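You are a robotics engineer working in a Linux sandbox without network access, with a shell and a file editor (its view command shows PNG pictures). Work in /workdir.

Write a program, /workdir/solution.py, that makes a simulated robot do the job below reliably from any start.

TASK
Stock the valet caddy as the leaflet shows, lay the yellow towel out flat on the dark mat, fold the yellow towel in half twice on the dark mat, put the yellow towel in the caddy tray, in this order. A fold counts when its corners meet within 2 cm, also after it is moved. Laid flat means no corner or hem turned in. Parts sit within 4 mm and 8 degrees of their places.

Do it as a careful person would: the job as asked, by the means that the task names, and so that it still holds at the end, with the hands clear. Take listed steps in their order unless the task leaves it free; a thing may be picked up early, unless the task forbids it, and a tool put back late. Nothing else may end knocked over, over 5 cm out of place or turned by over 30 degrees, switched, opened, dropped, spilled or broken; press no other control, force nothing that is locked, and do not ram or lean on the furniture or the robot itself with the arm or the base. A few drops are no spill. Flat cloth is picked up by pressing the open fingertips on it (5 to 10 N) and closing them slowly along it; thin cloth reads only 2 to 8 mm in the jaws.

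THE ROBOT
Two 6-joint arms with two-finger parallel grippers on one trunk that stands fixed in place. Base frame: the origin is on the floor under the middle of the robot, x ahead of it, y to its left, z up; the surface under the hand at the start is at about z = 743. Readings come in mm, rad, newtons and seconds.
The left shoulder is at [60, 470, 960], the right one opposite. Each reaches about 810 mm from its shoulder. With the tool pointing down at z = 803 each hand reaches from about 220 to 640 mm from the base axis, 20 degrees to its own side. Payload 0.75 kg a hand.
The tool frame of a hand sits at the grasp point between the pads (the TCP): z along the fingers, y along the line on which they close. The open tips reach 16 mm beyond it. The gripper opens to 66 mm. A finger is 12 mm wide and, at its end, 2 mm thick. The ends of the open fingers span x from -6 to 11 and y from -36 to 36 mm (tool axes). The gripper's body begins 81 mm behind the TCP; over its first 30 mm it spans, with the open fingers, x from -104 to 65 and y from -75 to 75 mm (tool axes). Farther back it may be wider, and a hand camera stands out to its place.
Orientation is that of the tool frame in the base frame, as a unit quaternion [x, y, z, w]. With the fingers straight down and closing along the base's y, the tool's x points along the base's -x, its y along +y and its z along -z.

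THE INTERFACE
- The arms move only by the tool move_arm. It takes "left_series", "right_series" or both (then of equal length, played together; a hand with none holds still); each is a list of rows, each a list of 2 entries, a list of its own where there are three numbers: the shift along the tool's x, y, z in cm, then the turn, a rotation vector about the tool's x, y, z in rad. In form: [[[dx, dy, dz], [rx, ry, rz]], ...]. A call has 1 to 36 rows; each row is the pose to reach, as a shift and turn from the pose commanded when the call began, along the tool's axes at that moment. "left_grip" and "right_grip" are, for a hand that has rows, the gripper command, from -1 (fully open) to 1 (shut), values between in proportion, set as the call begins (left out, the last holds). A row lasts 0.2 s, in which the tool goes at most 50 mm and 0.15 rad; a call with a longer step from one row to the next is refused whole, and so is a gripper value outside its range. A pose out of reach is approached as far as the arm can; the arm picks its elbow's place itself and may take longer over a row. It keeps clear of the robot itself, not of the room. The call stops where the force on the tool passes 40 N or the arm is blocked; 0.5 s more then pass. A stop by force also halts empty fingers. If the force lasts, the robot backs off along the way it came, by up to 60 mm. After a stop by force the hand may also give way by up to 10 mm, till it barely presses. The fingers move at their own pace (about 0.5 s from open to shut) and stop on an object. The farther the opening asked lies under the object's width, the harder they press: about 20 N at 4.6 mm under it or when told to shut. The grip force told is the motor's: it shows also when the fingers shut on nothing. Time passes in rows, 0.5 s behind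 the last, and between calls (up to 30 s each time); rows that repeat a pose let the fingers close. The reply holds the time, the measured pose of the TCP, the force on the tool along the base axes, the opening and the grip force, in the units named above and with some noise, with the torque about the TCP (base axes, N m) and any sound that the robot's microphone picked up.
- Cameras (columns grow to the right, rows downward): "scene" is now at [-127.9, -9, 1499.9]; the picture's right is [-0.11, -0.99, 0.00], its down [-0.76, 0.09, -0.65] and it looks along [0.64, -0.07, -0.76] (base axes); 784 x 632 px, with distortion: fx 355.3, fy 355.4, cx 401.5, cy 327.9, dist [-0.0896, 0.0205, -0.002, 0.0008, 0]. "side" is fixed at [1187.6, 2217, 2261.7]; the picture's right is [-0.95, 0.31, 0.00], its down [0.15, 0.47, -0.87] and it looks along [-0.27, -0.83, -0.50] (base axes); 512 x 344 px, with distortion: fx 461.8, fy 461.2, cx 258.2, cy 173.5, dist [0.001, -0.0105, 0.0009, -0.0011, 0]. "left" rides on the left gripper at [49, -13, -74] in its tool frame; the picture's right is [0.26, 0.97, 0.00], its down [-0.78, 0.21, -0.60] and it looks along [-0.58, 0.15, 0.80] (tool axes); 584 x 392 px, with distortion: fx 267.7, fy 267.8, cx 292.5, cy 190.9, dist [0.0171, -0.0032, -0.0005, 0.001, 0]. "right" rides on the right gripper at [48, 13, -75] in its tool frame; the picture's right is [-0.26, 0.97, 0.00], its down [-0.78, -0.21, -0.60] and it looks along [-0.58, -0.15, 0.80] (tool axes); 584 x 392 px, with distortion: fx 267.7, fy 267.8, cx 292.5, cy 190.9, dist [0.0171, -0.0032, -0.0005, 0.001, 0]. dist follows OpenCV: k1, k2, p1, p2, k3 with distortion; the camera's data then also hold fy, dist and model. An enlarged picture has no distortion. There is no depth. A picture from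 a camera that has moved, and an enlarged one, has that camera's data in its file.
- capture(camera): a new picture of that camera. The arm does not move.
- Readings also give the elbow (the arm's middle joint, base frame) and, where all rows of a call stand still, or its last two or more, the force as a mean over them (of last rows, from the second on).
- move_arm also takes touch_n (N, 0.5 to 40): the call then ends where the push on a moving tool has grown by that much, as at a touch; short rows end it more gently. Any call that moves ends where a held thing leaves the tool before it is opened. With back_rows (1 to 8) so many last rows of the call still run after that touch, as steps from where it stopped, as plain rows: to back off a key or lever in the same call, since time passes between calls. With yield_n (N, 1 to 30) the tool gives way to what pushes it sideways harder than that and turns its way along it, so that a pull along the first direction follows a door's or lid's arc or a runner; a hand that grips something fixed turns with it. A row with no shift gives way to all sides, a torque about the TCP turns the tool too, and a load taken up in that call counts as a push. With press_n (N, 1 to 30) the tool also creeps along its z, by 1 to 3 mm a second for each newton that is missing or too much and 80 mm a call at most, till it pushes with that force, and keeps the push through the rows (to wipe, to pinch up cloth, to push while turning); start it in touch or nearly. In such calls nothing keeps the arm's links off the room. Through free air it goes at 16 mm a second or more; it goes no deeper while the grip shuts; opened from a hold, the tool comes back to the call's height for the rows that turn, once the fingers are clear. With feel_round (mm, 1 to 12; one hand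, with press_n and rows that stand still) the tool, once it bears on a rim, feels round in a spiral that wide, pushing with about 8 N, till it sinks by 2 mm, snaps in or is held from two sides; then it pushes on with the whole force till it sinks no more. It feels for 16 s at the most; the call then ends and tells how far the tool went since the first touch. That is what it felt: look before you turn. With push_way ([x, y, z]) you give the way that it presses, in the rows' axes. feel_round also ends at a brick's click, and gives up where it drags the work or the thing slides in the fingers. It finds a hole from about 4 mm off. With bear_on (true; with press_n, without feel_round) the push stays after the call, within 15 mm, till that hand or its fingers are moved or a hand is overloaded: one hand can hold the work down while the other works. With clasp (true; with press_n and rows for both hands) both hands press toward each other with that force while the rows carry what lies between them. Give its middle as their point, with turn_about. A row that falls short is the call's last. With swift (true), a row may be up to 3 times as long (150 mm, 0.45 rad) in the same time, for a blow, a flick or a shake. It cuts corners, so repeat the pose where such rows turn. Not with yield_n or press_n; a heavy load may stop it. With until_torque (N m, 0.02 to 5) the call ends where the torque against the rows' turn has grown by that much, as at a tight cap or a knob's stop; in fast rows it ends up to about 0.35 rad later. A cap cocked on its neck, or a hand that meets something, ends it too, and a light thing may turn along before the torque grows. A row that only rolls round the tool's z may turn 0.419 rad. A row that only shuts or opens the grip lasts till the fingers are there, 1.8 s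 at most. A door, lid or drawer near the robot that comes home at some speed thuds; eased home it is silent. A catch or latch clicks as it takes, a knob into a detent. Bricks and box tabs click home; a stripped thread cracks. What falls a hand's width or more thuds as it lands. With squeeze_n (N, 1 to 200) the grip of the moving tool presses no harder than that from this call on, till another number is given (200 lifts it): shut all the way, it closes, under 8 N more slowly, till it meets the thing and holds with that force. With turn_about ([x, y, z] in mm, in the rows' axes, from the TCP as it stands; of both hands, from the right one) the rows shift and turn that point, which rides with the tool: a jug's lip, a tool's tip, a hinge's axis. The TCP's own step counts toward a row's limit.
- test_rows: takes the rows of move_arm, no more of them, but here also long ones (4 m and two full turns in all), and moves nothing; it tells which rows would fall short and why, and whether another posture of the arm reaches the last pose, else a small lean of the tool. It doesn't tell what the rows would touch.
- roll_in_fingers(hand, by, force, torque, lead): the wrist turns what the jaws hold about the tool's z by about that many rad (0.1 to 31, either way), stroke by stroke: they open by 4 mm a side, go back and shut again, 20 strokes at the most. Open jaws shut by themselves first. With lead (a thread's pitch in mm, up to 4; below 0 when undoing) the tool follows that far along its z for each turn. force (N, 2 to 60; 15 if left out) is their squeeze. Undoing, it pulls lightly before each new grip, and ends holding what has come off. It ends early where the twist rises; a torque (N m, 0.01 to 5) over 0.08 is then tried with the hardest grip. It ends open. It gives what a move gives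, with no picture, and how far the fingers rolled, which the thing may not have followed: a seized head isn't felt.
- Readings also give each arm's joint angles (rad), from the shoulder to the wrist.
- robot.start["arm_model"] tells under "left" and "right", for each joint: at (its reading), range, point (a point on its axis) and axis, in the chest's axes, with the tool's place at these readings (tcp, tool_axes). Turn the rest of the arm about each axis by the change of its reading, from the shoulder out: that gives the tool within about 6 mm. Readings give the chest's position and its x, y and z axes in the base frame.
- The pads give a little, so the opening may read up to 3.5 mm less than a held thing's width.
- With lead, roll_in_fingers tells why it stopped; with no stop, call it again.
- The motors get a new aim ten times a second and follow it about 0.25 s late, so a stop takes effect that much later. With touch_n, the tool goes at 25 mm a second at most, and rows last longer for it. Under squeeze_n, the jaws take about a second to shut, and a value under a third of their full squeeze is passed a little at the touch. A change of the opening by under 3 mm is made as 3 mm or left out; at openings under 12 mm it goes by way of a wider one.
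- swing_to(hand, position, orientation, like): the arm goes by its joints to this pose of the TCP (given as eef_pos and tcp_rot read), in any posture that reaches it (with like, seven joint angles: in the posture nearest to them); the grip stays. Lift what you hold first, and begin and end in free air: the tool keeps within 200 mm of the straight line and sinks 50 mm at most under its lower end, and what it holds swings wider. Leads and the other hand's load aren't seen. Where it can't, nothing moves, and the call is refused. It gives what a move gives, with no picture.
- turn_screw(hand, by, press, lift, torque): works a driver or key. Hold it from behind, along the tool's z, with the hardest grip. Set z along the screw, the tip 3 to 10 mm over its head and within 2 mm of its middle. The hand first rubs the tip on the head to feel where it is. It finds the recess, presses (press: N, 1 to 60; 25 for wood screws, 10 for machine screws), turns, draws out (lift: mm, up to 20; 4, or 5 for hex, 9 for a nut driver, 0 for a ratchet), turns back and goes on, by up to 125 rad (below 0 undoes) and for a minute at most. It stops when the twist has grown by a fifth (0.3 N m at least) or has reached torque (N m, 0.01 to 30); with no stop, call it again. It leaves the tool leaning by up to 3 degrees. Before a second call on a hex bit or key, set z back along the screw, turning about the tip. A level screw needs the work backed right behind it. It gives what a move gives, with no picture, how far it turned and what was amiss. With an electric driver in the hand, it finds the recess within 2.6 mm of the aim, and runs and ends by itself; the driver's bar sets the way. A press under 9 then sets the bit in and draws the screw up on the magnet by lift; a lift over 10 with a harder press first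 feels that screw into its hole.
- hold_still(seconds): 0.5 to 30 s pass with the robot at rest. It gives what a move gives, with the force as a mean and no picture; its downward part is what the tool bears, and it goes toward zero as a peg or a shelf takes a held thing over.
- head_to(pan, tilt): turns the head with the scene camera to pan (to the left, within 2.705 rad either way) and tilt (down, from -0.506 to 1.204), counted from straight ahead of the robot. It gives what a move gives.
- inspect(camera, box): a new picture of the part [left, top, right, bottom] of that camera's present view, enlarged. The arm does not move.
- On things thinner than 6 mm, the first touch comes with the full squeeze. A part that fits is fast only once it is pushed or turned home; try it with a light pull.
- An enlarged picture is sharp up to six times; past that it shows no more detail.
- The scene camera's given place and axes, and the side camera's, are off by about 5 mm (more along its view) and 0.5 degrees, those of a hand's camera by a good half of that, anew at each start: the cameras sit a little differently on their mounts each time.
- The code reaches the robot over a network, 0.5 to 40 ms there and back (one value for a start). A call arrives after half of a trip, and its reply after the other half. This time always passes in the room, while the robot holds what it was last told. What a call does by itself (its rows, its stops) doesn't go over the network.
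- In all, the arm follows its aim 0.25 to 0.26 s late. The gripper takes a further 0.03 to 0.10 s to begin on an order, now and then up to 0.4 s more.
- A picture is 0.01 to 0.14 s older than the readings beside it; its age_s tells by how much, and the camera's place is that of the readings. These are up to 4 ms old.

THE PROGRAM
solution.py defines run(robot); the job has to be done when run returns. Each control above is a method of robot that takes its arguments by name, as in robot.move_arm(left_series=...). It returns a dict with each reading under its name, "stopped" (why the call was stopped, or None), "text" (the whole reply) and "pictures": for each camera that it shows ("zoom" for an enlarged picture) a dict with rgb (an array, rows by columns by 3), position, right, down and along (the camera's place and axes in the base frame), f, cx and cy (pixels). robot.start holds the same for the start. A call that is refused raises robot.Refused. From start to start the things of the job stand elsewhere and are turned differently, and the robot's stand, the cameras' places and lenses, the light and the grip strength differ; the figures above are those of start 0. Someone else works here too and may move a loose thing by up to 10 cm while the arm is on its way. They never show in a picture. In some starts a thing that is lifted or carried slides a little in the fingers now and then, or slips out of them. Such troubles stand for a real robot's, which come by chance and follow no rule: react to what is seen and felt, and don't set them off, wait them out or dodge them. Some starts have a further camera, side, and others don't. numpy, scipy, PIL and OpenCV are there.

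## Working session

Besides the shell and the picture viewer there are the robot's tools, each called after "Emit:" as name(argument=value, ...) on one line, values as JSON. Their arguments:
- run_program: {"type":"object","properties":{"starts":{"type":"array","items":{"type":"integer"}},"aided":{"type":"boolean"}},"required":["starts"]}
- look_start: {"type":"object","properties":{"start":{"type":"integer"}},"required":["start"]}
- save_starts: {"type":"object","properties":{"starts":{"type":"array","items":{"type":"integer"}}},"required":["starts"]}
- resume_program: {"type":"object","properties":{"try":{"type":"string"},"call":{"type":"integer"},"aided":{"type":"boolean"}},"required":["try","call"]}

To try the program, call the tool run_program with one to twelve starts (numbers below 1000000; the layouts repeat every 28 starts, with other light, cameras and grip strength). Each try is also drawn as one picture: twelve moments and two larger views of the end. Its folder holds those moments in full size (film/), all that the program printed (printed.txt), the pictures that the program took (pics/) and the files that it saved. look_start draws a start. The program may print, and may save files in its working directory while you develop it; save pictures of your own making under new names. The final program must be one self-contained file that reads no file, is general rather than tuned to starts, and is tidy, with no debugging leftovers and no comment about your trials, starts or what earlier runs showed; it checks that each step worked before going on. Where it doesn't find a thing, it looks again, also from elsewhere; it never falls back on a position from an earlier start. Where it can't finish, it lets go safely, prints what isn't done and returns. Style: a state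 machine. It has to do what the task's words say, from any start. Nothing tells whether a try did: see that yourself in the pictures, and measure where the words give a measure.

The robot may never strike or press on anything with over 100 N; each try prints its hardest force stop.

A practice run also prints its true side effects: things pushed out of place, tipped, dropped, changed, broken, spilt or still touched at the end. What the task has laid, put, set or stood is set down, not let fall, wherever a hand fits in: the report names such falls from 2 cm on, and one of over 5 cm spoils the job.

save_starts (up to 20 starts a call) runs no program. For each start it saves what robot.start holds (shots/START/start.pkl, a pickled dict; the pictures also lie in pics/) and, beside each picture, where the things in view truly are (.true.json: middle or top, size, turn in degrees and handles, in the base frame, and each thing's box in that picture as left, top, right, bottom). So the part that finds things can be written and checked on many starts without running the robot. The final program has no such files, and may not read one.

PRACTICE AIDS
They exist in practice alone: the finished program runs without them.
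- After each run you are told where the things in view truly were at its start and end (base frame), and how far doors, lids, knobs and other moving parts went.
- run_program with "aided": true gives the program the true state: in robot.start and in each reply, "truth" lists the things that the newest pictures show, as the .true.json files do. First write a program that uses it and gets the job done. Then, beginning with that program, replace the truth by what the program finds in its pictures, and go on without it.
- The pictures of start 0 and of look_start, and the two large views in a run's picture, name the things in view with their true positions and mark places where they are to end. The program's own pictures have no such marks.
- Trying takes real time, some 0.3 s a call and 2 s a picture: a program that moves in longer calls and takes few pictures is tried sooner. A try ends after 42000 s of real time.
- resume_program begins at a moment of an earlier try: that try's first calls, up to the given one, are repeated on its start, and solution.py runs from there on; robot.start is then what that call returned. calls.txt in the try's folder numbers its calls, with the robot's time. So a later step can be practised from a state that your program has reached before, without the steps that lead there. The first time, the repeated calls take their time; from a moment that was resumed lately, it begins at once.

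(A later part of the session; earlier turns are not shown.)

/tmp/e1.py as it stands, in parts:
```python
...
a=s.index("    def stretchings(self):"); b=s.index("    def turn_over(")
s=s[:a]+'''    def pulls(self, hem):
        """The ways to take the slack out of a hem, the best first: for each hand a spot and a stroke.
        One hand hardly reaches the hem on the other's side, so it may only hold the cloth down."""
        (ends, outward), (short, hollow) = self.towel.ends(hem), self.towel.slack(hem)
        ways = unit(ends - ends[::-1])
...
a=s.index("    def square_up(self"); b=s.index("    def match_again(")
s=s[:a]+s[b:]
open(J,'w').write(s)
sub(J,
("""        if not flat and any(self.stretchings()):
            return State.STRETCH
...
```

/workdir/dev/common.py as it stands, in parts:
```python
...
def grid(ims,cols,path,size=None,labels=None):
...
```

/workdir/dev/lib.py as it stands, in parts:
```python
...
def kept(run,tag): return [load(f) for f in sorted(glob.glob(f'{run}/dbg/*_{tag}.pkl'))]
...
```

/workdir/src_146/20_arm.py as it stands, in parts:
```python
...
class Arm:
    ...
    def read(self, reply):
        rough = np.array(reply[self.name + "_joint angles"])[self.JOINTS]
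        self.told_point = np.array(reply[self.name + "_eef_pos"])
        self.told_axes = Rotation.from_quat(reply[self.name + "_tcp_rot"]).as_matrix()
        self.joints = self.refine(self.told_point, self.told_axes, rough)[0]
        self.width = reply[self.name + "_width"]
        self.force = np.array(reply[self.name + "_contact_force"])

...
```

```bash
cd /workdir; cat src/60_towel.py; cat exp/full.py exp/x.py exp/z1.py; cat dev/b.sh dev/v.sh
```

```text
# ---------------------------------------------------------------- seeing the towel

SIDE = 314.0
FRINGE = 3.0        # the towel's outline shows this far beyond its hems
WHOLE, HALF = SIDE + 2 * FRINGE, SIDE / 2 + 2 * FRINGE
CLOTH_Z = MAT_Z + 1.5
FAR_LEFT, NEAR_LEFT, NEAR_RIGHT, FAR_RIGHT = range(4)
NEAR_HEM, FAR_HEM = (NEAR_LEFT, NEAR_RIGHT), (FAR_LEFT, FAR_RIGHT)
LEFT_HEM, RIGHT_HEM = (FAR_LEFT, NEAR_LEFT), (NEAR_RIGHT, FAR_RIGHT)


@dataclass
class Corner:
    """A point of the towel's outline, the ways of its two edges, and how little it looks like
    a single square corner lying flat."""
    point: np.ndarray
    ways: np.ndarray
    flaw: float

    @property
    def inward(self):
        return unit(self.ways.sum(0))


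def fit_line(points):
    """A point on the line through some points, and its way from the first to the last."""
    middle = points.mean(0)
    way = np.linalg.svd(points - middle, full_matrices=False)[2][0]
    return middle, way * np.sign(way @ (points[-1] - points[0]))


def crossing(first, second):
    (a, u), (b, v) = first, second
    return a + u * ((b - a) @ across(v)) / (u @ across(v) + 1e-9)


class Outline:
    """The towel from above, pieced together from views, on a grid of 1 mm around a point."""

    def __init__(self, views, around, reach=420):
        self.views = views
        self.low = np.round(around[:2]) - reach
        grid = at(plan_grid(self.low, self.low + 2 * reach, 1.0), CLOTH_Z)
        total, weights = np.zeros(grid.shape[:2] + (2,)), np.zeros(grid.shape[:2])
        for view in views:
            rays = grid - view.origin
            steep = -unit(rays)[..., 2]
            weight = view.sees(grid) * (steep > 0.6) * (400 * steep / length(rays)) ** 6
            layers = np.dstack([likeness(view.rgb, "yellow"), view.rgb[..., 0] / towel_red(view)])
            total += weight[..., None] * view.sample(layers, grid)
            weights += weight
        yellow, self.shade = np.moveaxis(total / (weights[..., None] + 1e-9), -1, 0)
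        self.seen = weights > 0
        labels, count = ndimage.label(grown(shrunk(blurred(yellow, 1.0) > 0.5, 2), 4))
        sizes = np.bincount(labels.ravel(), minlength=2)[1:]
        self.mask = ndimage.binary_fill_holes((labels == sizes.argmax() + 1) & (blurred(yellow, 1.0) > 0.5))
        self.area = float(self.mask.sum())
        self.border = np.zeros((0, 2))
        if self.area > 10 * reach:
            contours = cv2.findContours(self.mask.astype(np.uint8), cv2.RETR_EXTERNAL, cv2.CHAIN_APPROX_NONE)[0]
            points = ndimage.gaussian_filter1d(max(contours, key=len)[:, 0, ::-1].astype(float), 1.5, axis=0, mode="wrap")
            run = np.r_[0, np.cumsum(length(np.diff(points, axis=0)))]
            self.border = self.low + np.stack([np.interp(np.arange(run[-1]), run, c) for c in points.T], -1)

    def value(self, image, points):
        return pick(image, (np.asarray(points)[..., :2] - self.low)[..., ::-1])

    @property
    def middle(self):
        return self.low + np.argwhere(self.mask).mean(0)

    def box(self):
        """The least rectangle around the outline: its frame, turned least, and its size."""
        middle, size, degrees = cv2.minAreaRect(self.border.astype(np.float32))
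        quarters = round(degrees / 90)
        return Frame(np.array(middle), math.radians(degrees - 90 * quarters)), np.roll(size, quarters)

    def quad(self):
        """Where the lines of its four edges meet: far left, near left, near right, far right."""
        frame, size = self.box()
        local, lines = frame.local(self.border) / (size / 2), []
        for axis, sign in ((0, 1), (1, 1), (0, -1), (1, -1)):
            edge = (sign * local[:, axis] > 0.6) & (np.abs(local[:, 1 - axis]) < 0.6)
            if edge.sum() < 20:
                raise Trouble("the towel has no four edges")
            lines.append(fit_line(self.border[edge][np.argsort(local[edge, 1 - axis])]))
        return np.array([crossing(lines[i], lines[(i + 1) % 4]) for i in range(4)])

    def sides(self):
        """The lengths of its left, near, right and far edge."""
        corners = self.quad()
        return length(np.roll(corners, -1, 0) - corners)

    def raggedness(self, numbers=(0, 1, 2, 3), within=math.inf):
        """How far the outline and the lines of its four edges part at the most, within some
        distance of some of its corners."""
        corners = self.quad()
        ideal = np.linspace(corners, np.roll(corners, 1, 0), 160).reshape(-1, 2)
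        gaps = length(ideal[:, None] - self.border)
        near = length(np.vstack([ideal, self.border])[:, None] - corners[list(numbers)]).min(1) < within
        return float(np.r_[gaps.min(1), gaps.min(0)][near].max())

    def flaw(self, first, second):
        """How far the edge between two of its corners is from a whole, straight hem."""
        quad = self.quad()
        return self.raggedness((first, second), SIDE / 2) + abs(length(quad[second] - quad[first]) - WHOLE) / 2

    def hem(self, first, second):
        """Two of its corners, measured each by itself, and the way from the edge between them inward."""
        quad = self.quad()
        along = unit(quad[second] - quad[first])
        inward = across(along) * np.sign((quad.mean(0) - quad[first]) @ across(along))
        corners = [self.corner_near(quad[first], [inward, along]), self.corner_near(quad[second], [inward, -along])]
        if any(corner is None for corner in corners):
            raise Trouble("a corner of the towel is not to be seen")
        return corners, inward

    def corner(self, number):
        """One of its four corners, and the ways out of it across the edge after and before it."""
        quad = self.quad()
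        outward = unit(sum(unit(quad[number] - quad[number - step]) for step in (1, 3)))
        return quad[number], heading(bearing(outward) + np.array([0.25, -0.25]) * math.pi)

    def outermost(self, way):
        return self.border[(self.border @ way).argmax()]

    def ends(self, hem):
        """Spots on the very edge of the cloth near both ends of a hem, and the way out across it."""
        first, second = heading(self.box()[0].yaw + (0.25 + 0.5 * np.array(hem)) * math.pi)
        outward, along = unit(first + second), unit(first - second)
        return np.array([self.outermost(outward + 0.7 * way) - 5 * outward - 11 * way for way in (along, -along)]), outward

    def slack(self, hem):
        """How much too short a hem is, and how hollow."""
        ends = self.ends(hem)[0]
        depths = [cv2.pointPolygonTest(self.border.astype(np.float32), tuple(point), True) for point in np.linspace(*ends, 20)]
        return np.array([SIDE - 22 - length(ends[1] - ends[0]), 5 - min(depths)]).clip(0)

    def measures(self, sides, under, over, ragged):
        """Whether it is four-sided, with its sides so little under and over some lengths."""
        try:
            excess = self.sides() - sides
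        except Trouble:
            return False
        trace('measures', self.quad().mean(0), self.box()[0].yaw, excess, 'rag', self.raggedness(), 'area', self.area / SIDE ** 2)  # dev
        return excess.min() > -under and excess.max() < over and self.raggedness() < ragged

    def cut_off(self):
        """The points of the border beyond which nothing was seen."""
        return self.border[self.value(grown(~self.seen, 6), self.border) > 0.5]

    def edge_points(self):
        """The points of the border at which the towel was seen to end."""
        return self.border[self.value(grown(~self.seen, 4), self.border) < 0.5]

    def corner_near(self, guess, ways):
        """The corner near a guess from which two edges run along these ways; None if it is not seen."""
        ways = np.array(ways)
        local = (self.edge_points() - guess) @ ways.T
        local = local[length(local) < 100]
        if len(local) < 30:
            return None
        offsets = local - local[local.sum(1).argmin()]
        edges = [(along > 8) & (along < 45) & (out < along) for out, along in (offsets.T, offsets.T[::-1])]
        if min(edge.sum() for edge in edges) < 6:
            return None
        return guess + [np.median(local[edge, axis]) for axis, edge in enumerate(edges)] @ ways

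    def corners(self):
        """The outline's points, the most like a flat corner first."""
        border = self.border
        before, after = (unit(np.roll(border, k, 0) - border) for k in (22, -22))
        sharp = (before * after).sum(1) - 2 * (self.value(self.mask, border + 8 * unit(before + after)) < 0.5)
        peaks = np.nonzero((sharp == ndimage.maximum_filter1d(sharp, 41, mode="wrap")) & (sharp > -0.7))[0]
        creases = length(np.dstack(np.gradient(blurred(self.shade, 1.5)))) * shrunk(self.mask, 6)
        found = []
        for peak in peaks:
            lines = [fit_line(border[(peak + sign * np.arange(5, 40)) % len(border)]) for sign in (1, -1)]
            ways = np.array([way for _, way in lines])
            point = crossing(*lines)
            blunt = length(point - border[peak])
            if blunt > 25:
                point = border[peak]
            sector = point + np.linspace(0, 45, 23)[:, None, None] * unit(np.linspace(*ways, 15))
            crease = np.percentile(self.value(creases, sector), 95)
            unseen = self.value(grown(~self.seen, 6), sector).max()
            parts = [abs(ways[0] @ ways[1]) / 0.25, max(blunt - 2.5, 0) / 3, crease / 0.012, 9 * unseen]
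            found.append(Corner(point, ways, float(length(parts))))
            found[-1].parts = parts  # dev
        return sorted(found, key=lambda corner: corner.flaw)

    def seam(self):
        """How dark the darkest line across its middle is, such as a layer makes that lies turned back."""
        shade = blurred(self.shade, 1.0)
        lines = 1 - shade / ndimage.grey_closing(shade, 21).clip(0.1)
        return float(np.percentile(self.value(lines, plan_grid(self.middle - 35, self.middle + 35, 1.0)), 96))

    def is_flat(self, ease=0.0):
        """Whether the whole towel shows, with no corner or hem turned in; ripples may take up an ease."""
        return self.measures(WHOLE, 18 + ease, 10, 12.5 + ease / 2) and self.area > SIDE * (SIDE + 2 - ease)


def towel_red(view):
    """The red of the towel where it is well lit."""
    reds = view.rgb[..., 0][likeness(view.rgb, "yellow") > 0.5]
    return float(np.percentile(reds, 70)) if len(reds) > 50 else 200.0


def glance(rig, arm, target):
    """The towel's outline near a point, as one hand sees it from two sides."""
    views = []
    places = arm.viewpoints(at(target, CLOTH_Z), 330, HOVER_Z + 20)
    for place in [place for place in places if hands_apart(place, rig.other(arm).place) > 40][:2]:
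        rig.travel(arm, place, height=HOVER_Z + 40, opening=FULL_OPENING, pause=2)
        views.append(rig.look(arm))
    keep('scan', views, around=target)  # dev
    outline = Outline(views, target)
    if len(outline.border) == 0:
        raise Trouble("the towel is not where it was laid")
    return outline


def scan(rig, arms, around, distance=430.0):
    """Looks down on the towel near a point till its whole outline has been seen."""
    views, target, used = [], np.array(around[:2], float), Counter()
    for _ in range(6):
        arm = min(arms, key=lambda arm: length(target - arm.shoulder[:2]))
        places = arm.viewpoints(at(target, CLOTH_Z), distance, HOVER_Z + 40)
        if not places:
            break
        if rig.other(arm) in arms:
            rig.rest(rig.other(arm))
        key = tuple(np.round(target / 80))
        rig.travel(arm, places[used[key] % len(places)], height=HOVER_Z + 40, opening=FULL_OPENING, pause=2)
        used[key] += 1
        views.append(rig.look(arm))
        outline = Outline(views, around)
        gaps = outline.cut_off()
        if len(gaps) == 0:
            keep('scan', views, around=around)  # dev
            return outline
        farthest = gaps[length(gaps - outline.middle).argmax()]
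        target = gaps[length(gaps - farthest) < 120].mean(0)
    keep('scan', views, around=around)  # dev
    raise Trouble("the towel is not to be seen whole")


LAY={0: (0, [484, -532], 0.47), 1: (0, [439, -522], 0.7), 2: (0, [498, -536], -0.02), 3: (0, [388, -419], -1.68), 4: (0, [420, -564], -0.82), 5: (0, [531, -583], -0.54), 6: (0, [467, -399], -1.2), 7: (0, [491, -479], -1.45), 8: (0, [418, -484], 0.28), 9: (0, [474, -373], -0.98), 10: (0, [502, -479], -2.95), 11: (0, [420, -424], 0.03), 12: (0, [402, -473], -0.68), 13: (0, [350, -482], 0.1), 14: (0, [414, -460], -1.27), 15: (0, [440, -464], 1.19), 16: (0, [397, -395], 0.12), 17: (0, [453, -480], -1.75), 18: (0, [405, -509], 0.28), 19: (0, [394, -407], 1.54), 20: (0, [442, -457], -1.68), 21: (0, [417, -451], -1.52), 22: (0, [368, -381], 1.68), 23: (0, [476, -385], 0.35), 24: (0, [471, -518], -1.26), 25: (0, [513, -365], -0.21), 26: (0, [473, -358], 2.88), 27: (0, [501, -549], 0.45)}
def LAYOUT(job): return min(LAY, key=lambda n: length(job.caddy.origin - LAY[n][1]) + 100 * abs(wrap(job.caddy.yaw - LAY[n][2])))
def VARIANT(job): return LAYOUT(job)
BUDGET = 2600
def watch(job, state):
    if _time.time() - Dev.cur.t0 > BUDGET - {State.DRAW_OUT:900,State.SPREAD:500,State.FOLD_ONCE:300,State.FOLD_AGAIN:300}.get(state,0) and state < State.STOW: raise Over
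    trace('==', state.name)
    if job.caddy: save_job(job)
def blame(t): trace('TROUBLE' if isinstance(t, Trouble) else 'CRASH', t if isinstance(t, Trouble) else _tb.format_exc()[-700:].replace('\n', ' '))
_ct = Job.check_tray
def check_tray(job):
    _ct(job); trace('== DONE'); snap('done', at(job.left_at, 760.), (130, 130, 20)); return State.DONE
Job.check_tray = check_tray
_run = run
def main(robot):
    Dev.jaws = False
    with suppress(Over): _run(robot)
run=guarded(main)
def begin(robot):
    job=resumed(robot,Job); T=refresh_truth()
    job.layout={p:job.caddy.local(T[p.name]['centre']) for p in PARTS}; job.seated=list(PARTS)
    for a in job.rig.arms: a.obstacles=job.standing()
    job.left_at=np.array(T['yellow towel']['centre'][:2]); job.towel=True; job.cycle=0; Dev.jaws=False
    return job,job.rig,*job.rig.arms
def VARIANT(job): return 0
def top_view(job,tag='end',h=180):
    job.rig.go({a:a.within_reach(Place(at([300,330*a.side],950.),a.place.yaw)) for a in job.rig.arms})
    c=towel(tag); trace('FOLD',fold_dist(c)); T=Dev.cur.T['yellow towel']; snap('p',at(np.array(T['centre']),750.),(h,h,10))
def examine(*a): pass

_main = main
def main(robot):
    if robot.start['time'] < 5: return _main(robot)
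    job,rig,L,R=begin(robot); Dev.before=np.array([[592.0,122.0,751.0],[581.0,-185.0,748.0],[265.0,-171.0,746.0],[277.0,147.0,744.0]]); trace('TOWEL before',Dev.before); job.layered=True
    job.seek_towel(); towel('fold2')
    _p=Rig.press
    def press(rig,*a,**k):
        r=_p(rig,*a,**k); keep('hang',rig.look(R)); trace('press',R.place.tip,R.width,R.force); return r
    Rig.press=press
    job.stow(); Rig.press=_p
    job.check_tray()
run=guarded(main)
#!/bin/bash
# b.sh exp1 exp2 ... : concatenates experiments and builds
cd /workdir; rm -f /tmp/exp.py; for f in "$@"; do cat exp/$f.py >> /tmp/exp.py; done; python3 dev/build.py /tmp/exp.py
#!/bin/bash
cd /workdir; echo "V=dict($1)" > exp/v.py; dev/b.sh res x full v ${2:-z2}
```

```bash
cd /workdir/dev; cat > vd2.py <<'E'
"""vd2.py RUN tag cols starts..."""
from lib import *
import glob
ims=[];lab=[]
for s in sys.argv[4:]:
    r=f'/workdir/runs/{int(sys.argv[1]):03d}_start{s}'
    for k in sorted([k for t in sys.argv[2].split(',') for k in kept(r,t)],key=lambda k:k['n']): ims.append(k['obj'].rgb); lab.append(s+' '+str(k['n']))
c=int(sys.argv[3]); grid(ims,c,'/workdir/view/a.png',size=(1800//c,1210//c),labels=lab)
E
python3 vd2.py 146 end 4 482 492 495
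```

```text
(no output)
```

View /workdir/view/a.png

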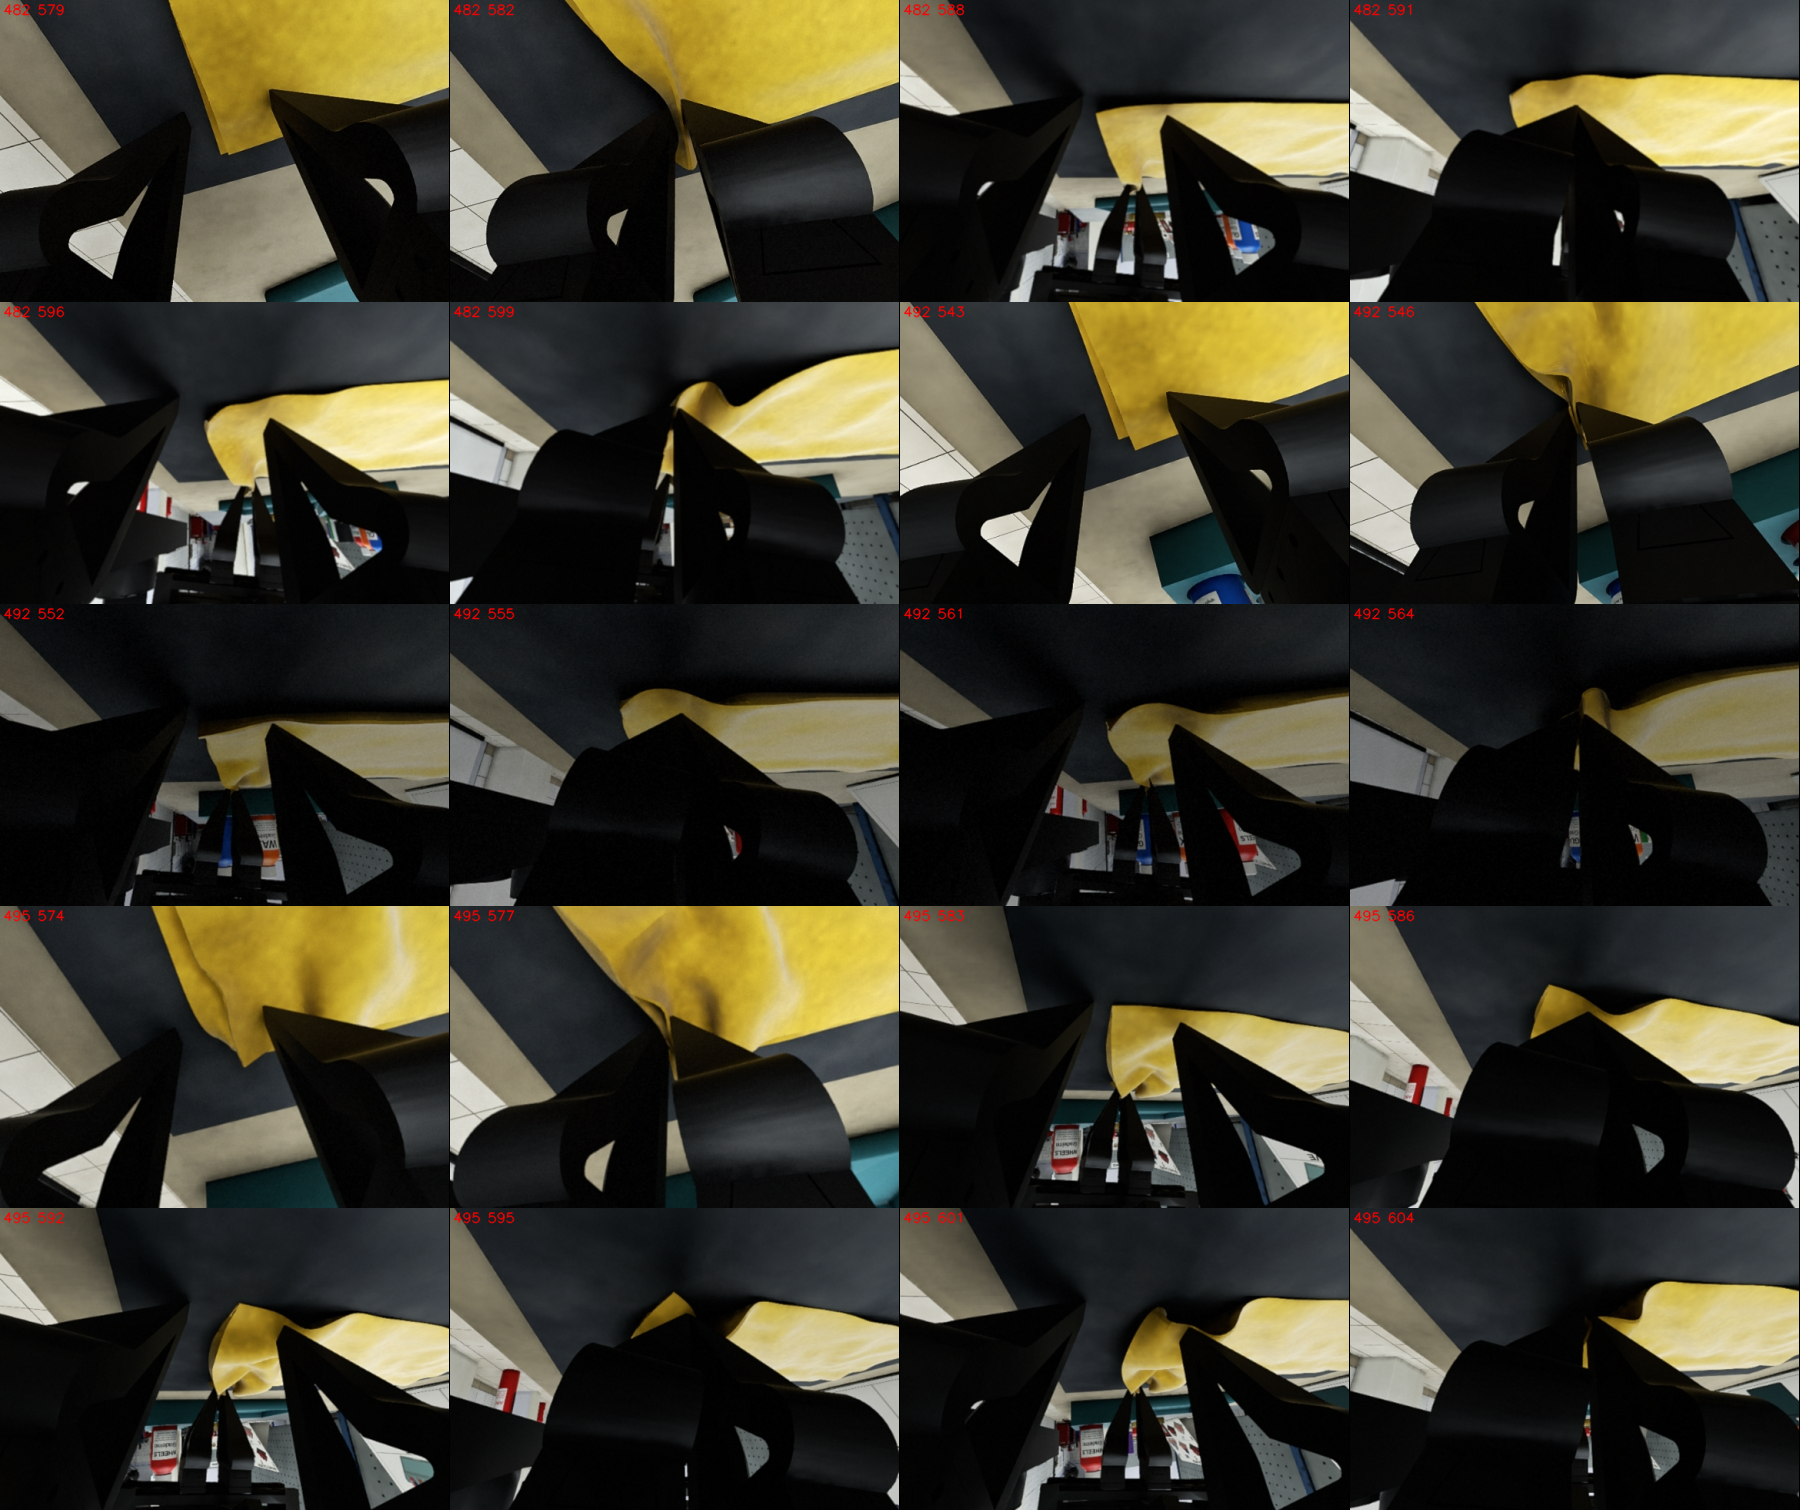

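```bash
cd /workdir; for d in src_0* src_1*; do echo $d $(grep -h "^DIPS" $d/*.py | cut -c1-60) $(grep -h "inset, tilt" $d/*.py | head -1); done; cat > dev/t11.py <<'E'
import glob,re,collections
R=collections.defaultdict(list)
for r in sorted(glob.glob('/workdir/runs/*_start*')):
    try: t=open(r+'/printed.txt').read()
    except: continue
    import os
    for f in glob.glob(r+'/**/log*.txt',recursive=True): t+=open(f).read()
    m=re.findall(r'ERR scooped (left|right) ([\d.]+)',t)
    if m: R[r.split('/')[-1][:3]].append(''.join(f"{a[0]}{b}" for a,b in m))
for k,v in R.items(): print(k,' '.join(v))
E
python3 dev/t11.py | tail -40; ls runs/146_start495 | head -20
```

```text
src_044
src_046
src_047
src_048
src_081 DIPS = {1: 0.033, 2: 0.13, 4: 0.21} # a hand's lean
src_089 DIPS = {1: 0.033, 2: 0.135, 4: 0.2} # a hand's lean def take_hem(self, yaws, layers, inset, tilts=(0.0, 0.0)):
src_094 DIPS = {1: 0.033, 2: 0.135, 4: 0.2} # a hand's lean def take_hem(self, yaws, layers, inset, tilts=(0.0, 0.0)):
src_110 DIPS = {1: 0.033, 2: 0.135, 4: 0.2} # a hand's lean for arm, corner, inset, tilt in zip(rig.arms, corners, (INSET, 18), (0.0, ASIDE)):
src_113 DIPS = {0: -0.12, 1: 0.033, 2: 0.135, 4: 0.2} # a hand for arm, corner, inset, tilt in zip(rig.arms, corners, (INSET, 18), (0.0, ASIDE)):
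src_114 DIPS = {0: -0.12, 1: 0.033, 2: 0.135, 4: 0.2} # a hand inset, tilt, more_dip = (-24, 0.0, 0.0) if arm is left else (20, ASIDE, 0.05)
src_117 DIPS = {0: -0.12, 1: 0.033, 2: 0.135, 4: 0.2} # a hand inset, tilt, more_dip = (-20, ASIDE, 0.05) if arm is left else (24, 0.0, 0.0)
src_129 DIPS = {0: -0.12, 1: 0.033, 2: 0.135, 4: 0.12} # a hand inset, tilt, more_dip = (-20, ASIDE, 0.05) if arm is left else (24, 0.0, 0.0)
src_135 DIPS = {0: -0.12, 1: 0.033, 2: 0.135, 4: 0.12} # a hand inset, tilt, more_dip = (-20, ASIDE, 0.05) if arm is left else (24, 0.0, 0.0)
src_136 DIPS = {0: -0.12, 1: 0.033, 2: 0.135, 4: 0.12} # a hand inset, tilt, more_dip = (-20, ASIDE, 0.05) if arm is left else (24, 0.0, 0.0)
src_137 DIPS = {0: -0.12, 1: 0.033, 2: 0.135, 4: 0.12} # a hand inset, tilt, more_dip = (-20, ASIDE, 0.05) if arm is left else (24, 0.0, 0.0)
src_138 DIPS = {0: -0.12, 1: 0.033, 2: 0.135, 4: 0.12} # a hand inset, tilt, more_dip = (-20, ASIDE, 0.05) if arm is left else (24, 0.0, 0.0)
src_146 DIPS = {0: -0.12, 1: 0.033, 2: 0.135, 4: 0.06} # a hand inset, tilt, more_dip = (-20, ASIDE, 0.05) if arm is left else (24, 0.0, 0.0)
107 l4.30r1.90
108 l4.00r1.60
109 l4.70r1.60
110 l3.00r2.30 l2.70r2.70l2.70r1.90
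113 l8.70 l2.40l2.60r1.60 l3.00r2.60 l2.50l2.50r2.80 l2.30l2.60r2.10 l2.60r2.90l2.60r2.30l2.30l2.60 l1.70l22.80 l2.50 l1.90l1.70l1.80r1.90
114 l8.70r2.80 l5.50r7.00 l3.00r3.20 l2.50r3.20
116 r3.20l10.80
128 r10.00l10.20
129 r6.50l2.50 r2.80l0.00l0.00l0.00 r2.60l2.30 r2.70l0.00l2.70 r5.00l10.80 r2.80l2.00 r2.80l0.00l2.30 r3.10l0.00l2.00
133 r9.50r10.00r2.80l2.50
135 r4.00l3.00 r2.90l10.10
136 r2.90l9.60 r2.60l1.80
137 r2.60l10.20 r2.00r2.00r2.00l10.20 r2.20r2.20r2.20l1.80 r2.40l2.10 r9.50r8.30l3.60 r2.60l3.20 r5.50l1.20l2.00 r2.70l3.10 r10.60r10.60r2.60l2.30 r2.60l3.60 r2.40l9.40
138 r9.20r3.30l0.00l0.00l1.30 r3.20l2.90 r5.10l0.00l1.90 r2.00l2.60r2.60l3.00 r2.00l8.20r2.60l4.00r2.60l2.30 r2.20l2.40 r2.10l1.90 r2.80l1.90r2.60l1.80 r3.70l1.80 r2.40l2.20
146 r2.40l2.40 r3.30l10.40 r2.50l1.90 r5.00l0.00l2.00 r2.80l2.10 r2.30l0.00l2.30 r3.10l0.00l0.00l3.60 r2.40l2.20
calls.pkl
calls.txt
dbg
film
film.png
job.pkl
log.txt
pics
printed.txt
solution.py
```

```bash
cd /workdir/runs; for s in 479 489 496 477; do echo "=== $s"; awk '/== FOLD_ONCE/{f=1} f{print} /TROUBLE|== FOLD_AGAIN/{if(f) exit}' 146_start$s/log.txt | grep -v "  down\|  pressed" | cut -c1-200; done
```

```text
=== 479
[527 776s 1395r] == FOLD_ONCE
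[527 776s 1395r] SAVED job
[528 776s 1395r] TOWEL before [[563.0,140.0,752.0],[574.0,-175.0,745.0],[268.0,-177.0,744.0],[259.0,140.0,746.0]] open 0.97 top 756.00 {}
[528 776s 1395r] ERR true [6.4,-0.9]
[542 804s 1437r] ERR landed [0.19,-0.5,1.48] [-0.48,-2.13,1.16]
[543 807s 1444r] ERR shut [27.2,-6.6,1.6] [24.0,5.0,0.6] [3.20,2.10]
[547 818s 1482r] TOWEL hung [[297.0,-220.0,753.0],[587.0,-205.0,787.0],[584.0,-229.0,766.0],[283.0,-228.0,767.0]] open 0.12 top 928.00 {}
[547 818s 1482r] ERR end [432.0,-40.0] [328.7,-211.1,903.2] [536.7,-213.5,915.9]
[549 823s 1498r] TOWEL fold1 [[289.0,-174.0,744.0],[586.0,-155.0,744.0],[579.0,-186.0,744.0],[283.0,-182.0,747.0]] open 0.48 top 783.00 {}
[552 828s 1509r] == MATCH_ONCE
[552 828s 1509r] SAVED job
[554 831s 1512r] TOWEL turned [[289.0,-174.0,744.0],[586.0,-155.0,744.0],[579.0,-186.0,744.0],[283.0,-183.0,746.0]] open 0.51 top 766.00 {}
[554 831s 1512r] FOLD turned [298.0,290.0,11.0,32.0,304.0,296.0]
[558 837s 1518r] measures [434.6,-103.3] 0.00 [-2.3,-1.0,-14.1,13.7] rag 10.55 area 0.53
[567 854s 1543r] SWEEP [0.0] reach [44.1] edge [0.0] L3(43,z5) L4(32,z1)
[569 857s 1553r]   drag [-1.9,-5.9] lead [-4.1,-6.0] [6.8,6.6,9.4]
[571 857s 1554r] SWEEP [-12.9] reach [45.0] edge [-12.0] L3(45,z6) L4(45,z1)
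[573 860s 1565r]   drag [-1.1,-5.2] lead [-4.17,-4.75] [6.4,5.1,9.7]
[575 860s 1566r] SWEEP [-25.0] reach [51.6] edge [-17.6] L3(46,z7) L4(57,z1)
[577 862s 1575r]   drag [-0.18,-2.21] lead [-1.4,-13.5] [4.7,11.9,8.9]
[578 862s 1576r] SWEEP end [-19.8] [-17.6] L3(43,z7) L4(52,z1)
[581 865s 1584r] TOWEL swept [[288.0,-174.0,744.0],[586.0,-155.0,744.0],[579.0,-186.0,744.0],[279.0,-168.0,747.0]] open 0.49 top 763.00 {}
[588 876s 1610r]   drag [-1.48,-1.46] lead [-1.64,4.84] [-5.2,-12.1,8.4]
[590 879s 1621r] VARIANT slack 18
[591 879s 1622r] TOWEL matched [[288.0,-174.0,744.0],[586.0,-155.0,744.0],[572.0,-186.0,744.0],[274.0,-160.0,748.0]] open 0.50 top 761.00 {}
[600 892s 1644r] SWEEP [0.0] reach [31.9] edge [0.0] L1(3,z1) L2(34,z4)
[602 895s 1653r]   drag [-4.67,-0.72] lead [-9.4,4.5] [10.2,1.9,11.4]
[604 895s 1655r] SWEEP [-7.8] reach [31.6] edge [-8.1] L1(5,z1) L2(33,z3)
[605 896s 1659r]   drag [-2.07,-0.83] lead [-6.4,5.9] [-9.1,-11.6,7.5]
[607 896s 1660r] SWEEP [-15.6] reach [31.8] edge [-15.7] L1(8,z1) L2(33,z2)
[609 899s 1668r]   drag [-4.61,0.07] lead [-11.0,6.0] [12.1,3.2,10.4]
[611 899s 1669r] SWEEP [-22.6] reach [31.4] edge [-23.1] L1(7,z1) L2(32,z1)
[612 900s 1673r]   drag [-1.52,-1.49] lead [-6.9,6.8] [-9.0,-11.7,8.8]
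[614 900s 1674r] SWEEP [-31.1] reach [32.4] edge [-30.6] L1(9,z1) L2(33,z2)
[616 903s 1682r] TROUBLE a corner of the towel is turned in
=== 489
[640 1038s 1717r] == FOLD_ONCE
[640 1038s 1717r] SAVED job
[641 1038s 1718r] TOWEL before [[267.0,149.0,744.0],[268.0,-167.0,744.0],[570.0,-167.0,757.0],[582.0,141.0,754.0]] open 0.97 top 758.00 {}
[641 1038s 1718r] ERR true [-1.82,-0.62]
[654 1063s 1756r] ERR landed [-1.71,1.95,2.12] [-1.73,-2.63,0.96]
[655 1066s 1764r] ERR shut [18.9,-3.0,1.8] [21.1,4.9,-0.2] [2.10,1.80]
[659 1078s 1809r] TOWEL hung [[298.0,-257.0,785.0],[576.0,-220.0,797.0],[592.0,-200.0,770.0],[296.0,-227.0,750.0]] open 0.11 top 928.00 {}
[659 1078s 1809r] ERR end [432.0,-40.0] [327.5,-212.1,907.1] [536.9,-213.2,915.9]
[661 1083s 1829r] TOWEL fold1 [[278.0,-137.0,746.0],[579.0,-151.0,745.0],[593.0,-178.0,744.0],[283.0,-167.0,744.0]] open 0.47 top 774.00 {}
[664 1087s 1838r] == MATCH_ONCE
[664 1087s 1838r] SAVED job
[666 1090s 1842r] TOWEL turned [[278.0,-137.0,746.0],[579.0,-151.0,745.0],[593.0,-178.0,744.0],[283.0,-167.0,744.0]] open 0.48 top 772.00 {}
[666 1090s 1842r] FOLD turned [301.0,318.0,30.0,30.0,296.0,310.0]
[670 1096s 1848r] measures [438.7,-104.6] 0.00 [-27.8,-0.7,-0.3,6.0] rag 14.59 area 0.51
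[679 1113s 1874r] SWEEP [0.0] reach [30.5] edge [0.0] L3(-3,z3) L4(27,z1)
[680 1114s 1881r]   drag [-0.24,-1.26] lead [0.2,5.0] [-6.0,-10.5,10.4]
[682 1114s 1883r] SWEEP [-8.3] reach [39.0] edge [0.17] L3(0,z2) L4(35,z1)
[683 1116s 1890r]   drag [1.47,-0.88] lead [1.0,-7.2] [5.2,10.1,10.5]
[685 1116s 1891r] SWEEP [4.22] reach [26.4] edge [0.07] L3(-3,z4) L4(23,z1)
[687 1119s 1903r]   drag [0.36,-0.58] lead [2.7,-9.4] [1.9,10.5,10.0]
[696 1129s 1925r] SWEEP [0.0] reach [30.7] edge [0.0] L3(8,z5) L4(27,z1)
[697 1131s 1931r]   drag [-0.74,-0.11] lead [-0.3,6.2] [-4.2,-9.2,9.3]
[699 1131s 1933r] SWEEP [-7.2] reach [38.0] edge [0.12] L3(9,z4) L4(34,z1)
[700 1133s 1939r]   drag [0.35,-1.65] lead [-0.5,-7.9] [6.3,11.7,9.2]
[702 1133s 1941r] SWEEP [3.38] reach [27.4] edge [0.08] L3(8,z2) L4(24,z1)
[703 1134s 1946r]   drag [-0.28,-2.12] lead [-0.1,-9.2] [3.8,12.5,10.0]
[705 1134s 1947r] SWEEP [6.2] reach [25.0] edge [0.54] L3(9,z2) L4(21,z1)
[706 1136s 1952r]   drag [-0.05,-0.05] lead [-0.8,-8.3] [4.3,12.3,11.7]
[716 1147s 1978r] SWEEP [0.0] reach [29.9] edge [0.0] L3(25,z1) L4(26,z1)
[718 1150s 1989r]   drag [-1.74,-3.04] lead [-3.06,-0.02] [3.2,2.1,12.0]
[720 1150s 1991r] SWEEP [-10.1] reach [40.4] edge [0.32] L3(25,z2) L4(36,z1)
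[722 1153s 1999r]   drag [-0.09,-1.77] lead [-1.3,-11.1] [5.6,12.4,8.6]
[724 1153s 2001r] SWEEP [3.23] reach [27.1] edge [0.38] L3(26,z2) L4(24,z1)
[725 1155s 2005r]   drag [-0.66,-1.11] lead [-1.3,-11.1] [4.1,12.2,9.7]
[727 1155s 2006r] SWEEP [7.1] reach [25.7] edge [2.85] L3(26,z2) L4(20,z1)
[728 1156s 2012r]   drag [-0.67,-0.24] lead [-2.5,-10.1] [4.8,10.9,9.1]
[730 1159s 2020r] TROUBLE the towel's corners lie too far apart
=== 496
[466 722s 1291r] == FOLD_ONCE
[466 722s 1291r] SAVED job
[467 722s 1291r] TOWEL before [[602.0,103.0,748.0],[611.0,-213.0,746.0],[296.0,-223.0,744.0],[300.0,95.0,745.0]] open 0.98 top 759.00 {}
[467 722s 1291r] ERR true [10.7,2.4]
[481 748s 1331r] ERR landed [1.51,-1.91,2.55] [-0.94,-1.71,0.26]
[482 750s 1337r]    ! move_arm stopped in row 7 (right hand): the held thing left the tool; the commanded pose is now the measured one
[482 750s 1337r] ERR shut [18.5,-10.9,2.1] [17.5,2.2,-0.6] [5.70,10.70]
[486 762s 1393r] TOWEL hung [[326.0,-201.0,772.0],[616.0,-196.0,791.0],[629.0,-206.0,792.0],[325.0,-219.0,774.0]] open 0.11 top 938.00 {}
[486 762s 1393r] ERR end [476.7,-40.0] [374.9,-213.2,910.8] [578.9,-213.0,916.5]
[488 767s 1413r] TOWEL fold1 [[316.0,-118.0,744.0],[605.0,-130.0,744.0],[623.0,-137.0,744.0],[320.0,-147.0,744.0]] open 0.40 top 780.00 {}
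[491 771s 1422r] == MATCH_ONCE
[491 771s 1422r] SAVED job
[493 774s 1426r] TOWEL turned [[316.0,-118.0,744.0],[605.0,-130.0,744.0],[623.0,-137.0,744.0],[320.0,-147.0,744.0]] open 0.47 top 776.00 {}
[493 774s 1426r] FOLD turned [289.0,308.0,29.0,19.0,286.0,303.0]
[499 782s 1434r] measures [469.7,-91.8] 0.00 [-25.2,4.2,2.9,1.8] rag 31.27 area 0.49
[507 796s 1459r] SWEEP [0.0] reach [32.0] edge [0.0] L3(16,z1) L4(-5,z1)
[508 798s 1466r]   drag [0.12,-0.6] lead [-0.2,5.7] [-3.7,-8.1,9.1]
[510 798s 1468r] SWEEP [-7.6] reach [32.4] edge [-7.2] L3(29,z3) L4(1,z1)
[511 799s 1473r]   drag [-0.09,-0.33] lead [-0.4,6.0] [-4.0,-10.2,8.8]
[513 799s 1474r] SWEEP [-14.9] reach [32.5] edge [-14.5] L3(36,z15) L4(7,z1)
[514 800s 1478r]   drag [-0.35,-0.05] lead [-0.8,6.2] [-3.8,-10.4,8.3]
[516 800s 1480r] SWEEP [-22.0] reach [37.3] edge [-16.7] L3(26,z24) L4(35,z4)
[517 802s 1486r]   drag [1.81,-0.86] lead [1.7,-7.2] [5.9,11.4,8.2]
[518 802s 1487r] SWEEP end [-17.7] [-16.7] L3(23,z26) L4(32,z3)
[521 805s 1496r] TOWEL swept [[311.0,-148.0,744.0],[605.0,-130.0,744.0],[624.0,-150.0,745.0],[323.0,-150.0,768.0]] open 0.46 top 771.00 {}
[530 818s 1524r]   drag [-2.82,-1.22] lead [-10.5,5.1] [7.5,3.1,11.1]
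[532 821s 1533r] VARIANT slack 17
[533 821s 1534r] TOWEL matched [[310.0,-147.0,744.0],[605.0,-130.0,744.0],[621.0,-145.0,744.0],[316.0,-142.0,766.0]] open 0.46 top 771.00 {}
[542 835s 1556r] SWEEP [0.0] reach [19.7] edge [0.0] L1(-4,z1) L2(23,z6)
[544 838s 1563r]   drag [-2.01,0.98] lead [-5.6,9.5] [-4.0,-7.4,9.4]
[554 850s 1585r] SWEEP [0.0] reach [16.9] edge [0.0] L1(-5,z1) L2(16,z3)
[556 852s 1593r]   drag [-2.32,-2.05] lead [-5.9,3.3] [5.1,0.5,9.8]
[566 864s 1615r] SWEEP [0.0] reach [13.0] edge [0.0] L1(-3,z1) L2(15,z2)
[568 867s 1623r]   drag [-4.86,0.21] lead [-10.7,7.1] [8.0,1.0,10.1]
[570 870s 1631r] TROUBLE the towel's corners lie too far apart
=== 477
[453 724s 1266r] == FOLD_ONCE
[453 724s 1266r] SAVED job
[454 724s 1267r] TOWEL before [[596.0,124.0,750.0],[586.0,-191.0,748.0],[277.0,-184.0,744.0],[282.0,134.0,746.0]] open 1.00 top 751.00 {}
[454 724s 1267r] ERR true [-2.3,5.6]
[467 747s 1302r] ERR landed [-0.9,-0.0,0.76] [-2.23,-2.21,0.94]
[468 749s 1309r] ERR shut [21.9,-8.9,0.7] [21.1,2.2,0.1] [6.40,2.00]
[472 760s 1362r] TOWEL hung [[287.0,-257.0,770.0],[578.0,-203.0,772.0],[567.0,-233.0,768.0],[361.0,-263.0,796.0]] open 0.12 top 933.00 {}
[472 760s 1362r] ERR end [432.0,-40.0] [329.1,-212.7,913.6] [535.1,-214.4,917.2]
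[474 765s 1387r] TOWEL fold1 [[271.0,-175.0,744.0],[589.0,-183.0,744.0],[568.0,-191.0,745.0],[365.0,-174.0,749.0]] open 0.47 top 778.00 {}
[477 770s 1397r] == MATCH_ONCE
[477 770s 1397r] SAVED job
[479 773s 1401r] TOWEL turned [[271.0,-175.0,744.0],[589.0,-183.0,744.0],[568.0,-190.0,745.0],[365.0,-174.0,749.0]] open 0.50 top 768.00 {}
[479 773s 1401r] FOLD turned [318.0,297.0,94.0,22.0,224.0,204.0]
[483 779s 1407r] measures [427.8,-96.8] -0.03 [-5.4,1.7,-0.7,-6.8] rag 18.14 area 0.51
[491 794s 1423r] SWEEP [0.0] reach [36.2] edge [0.0] L3(37,z6) L4(38,z1)
[493 797s 1434r]   drag [-2.22,-3.7] lead [-4.57,-1.47] [4.3,3.7,8.7]
[495 797s 1436r] SWEEP [-10.7] reach [40.5] edge [-6.3] L3(46,z6) L4(43,z2)
[498 802s 1450r]   drag [-0.75,-1.75] lead [-6.4,-13.1] [7.3,12.6,9.2]
[499 802s 1450r] SWEEP end [-8.1] [-6.3] L3(45,z6) L4(41,z1)
[502 804s 1458r] TOWEL swept [[271.0,-170.0,744.0],[589.0,-183.0,744.0],[568.0,-191.0,745.0],[365.0,-174.0,749.0]] open 0.50 top 768.00 {}
[511 818s 1477r] SWEEP [0.0] reach [45.0] edge [0.0] L1(50,z1) L2(57,z3)
[513 821s 1485r]   drag [-3.6,-1.16] lead [-7.1,4.0] [4.6,0.4,12.2]
[515 821s 1486r] SWEEP [-8.1] reach [49.5] edge [-3.63] L1(58,z1) L2(57,z4)
[516 823s 1490r]   drag [0.92,-1.35] lead [-3.0,-6.3] [8.6,6.4,7.9]
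[517 823s 1491r] SWEEP end [-4.99] [-3.63] L1(55,z1) L2(56,z2)
[520 826s 1498r] TOWEL swept [[271.0,-170.0,744.0],[589.0,-183.0,744.0],[570.0,-186.0,745.0],[369.0,-174.0,749.0]] open 0.50 top 768.00 {}
[526 832s 1505r] measures [427.6,-95.3] -0.02 [-5.1,0.3,0.0,-4.0] rag 19.21 area 0.52
[526 832s 1505r] == FOLD_AGAIN
```

```bash
cd /workdir/dev; cat vo.py; python3 vo.py 4 450 MATCH_ONCE 146
```

```text
"""vo.py cols size STATE RUN... : top views of the scans after a state (first time only unless ALL=1)"""
from vout import *
import glob,re
cols,sz=map(int,sys.argv[1:3]); st=sys.argv[3]; ims=[];lab=[]
for n in sys.argv[4:]:
  for r in sorted(glob.glob(f'/workdir/runs/{int(n):03d}_start*')):
    ks=None; last=None
    for l in open(r+'/log.txt'):
        if '] == ' in l and 'FIND_TOWEL' not in l: last=l.split('== ')[1].strip()
        if 'TROUBLE' in l: last=None
        if 'TOWEL scan' in l and last==st:
            c=int(l[1:].split()[0]); ks=ks or kept(r,'scan'); k=[k for k in ks if k['n']<=c][-1]
            T=dict(k['truth']); T['yellow towel']=dict(T['yellow towel'],own_corners=eval(re.search(r'\[\[.*?\]\]',l)[0]))
            im,o=draw(k['obj'],k['around'],T,440,marks=False); ims.append(im); lab.append(f"{r.split('/')[-1]} n{c} {l.split('open')[1].split()[0]}")
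            if not os.environ.get('ALL'): break
grid(ims,cols,'/workdir/view/a.png',size=(sz,sz),labels=lab)Traceback (most recent call last):
  File "/workdir/dev/vo.py", line 16, in <module>
    grid(ims,cols,'/workdir/view/a.png',size=(sz,sz),labels=lab)
    ~~~~^^^^^^^^^^^^^^^^^^^^^^^^^^^^^^^^^^^^^^^^^^^^^^^^^^^^^^^^
  File "/workdir/dev/common.py", line 29, in grid
    cv2.imwrite(path,np.vstack([np.hstack(out[i:i+cols]) for i in range(0,len(out),cols)])[:,:,::-1])
                     ~~~~~~~~~^^^^^^^^^^^^^^^^^^^^^^^^^^^^^^^^^^^^^^^^^^^^^^^^^^^^^^^^^^^^
    return _nx.concatenate(arrs, 0, dtype=dtype, casting=casting)
           ~~~~~~~~~~~~~~~^^^^^^^^^^^^^^^^^^^^^^^^^^^^^^^^^^^^^^^
ValueError: need at least one array to concatenate
```

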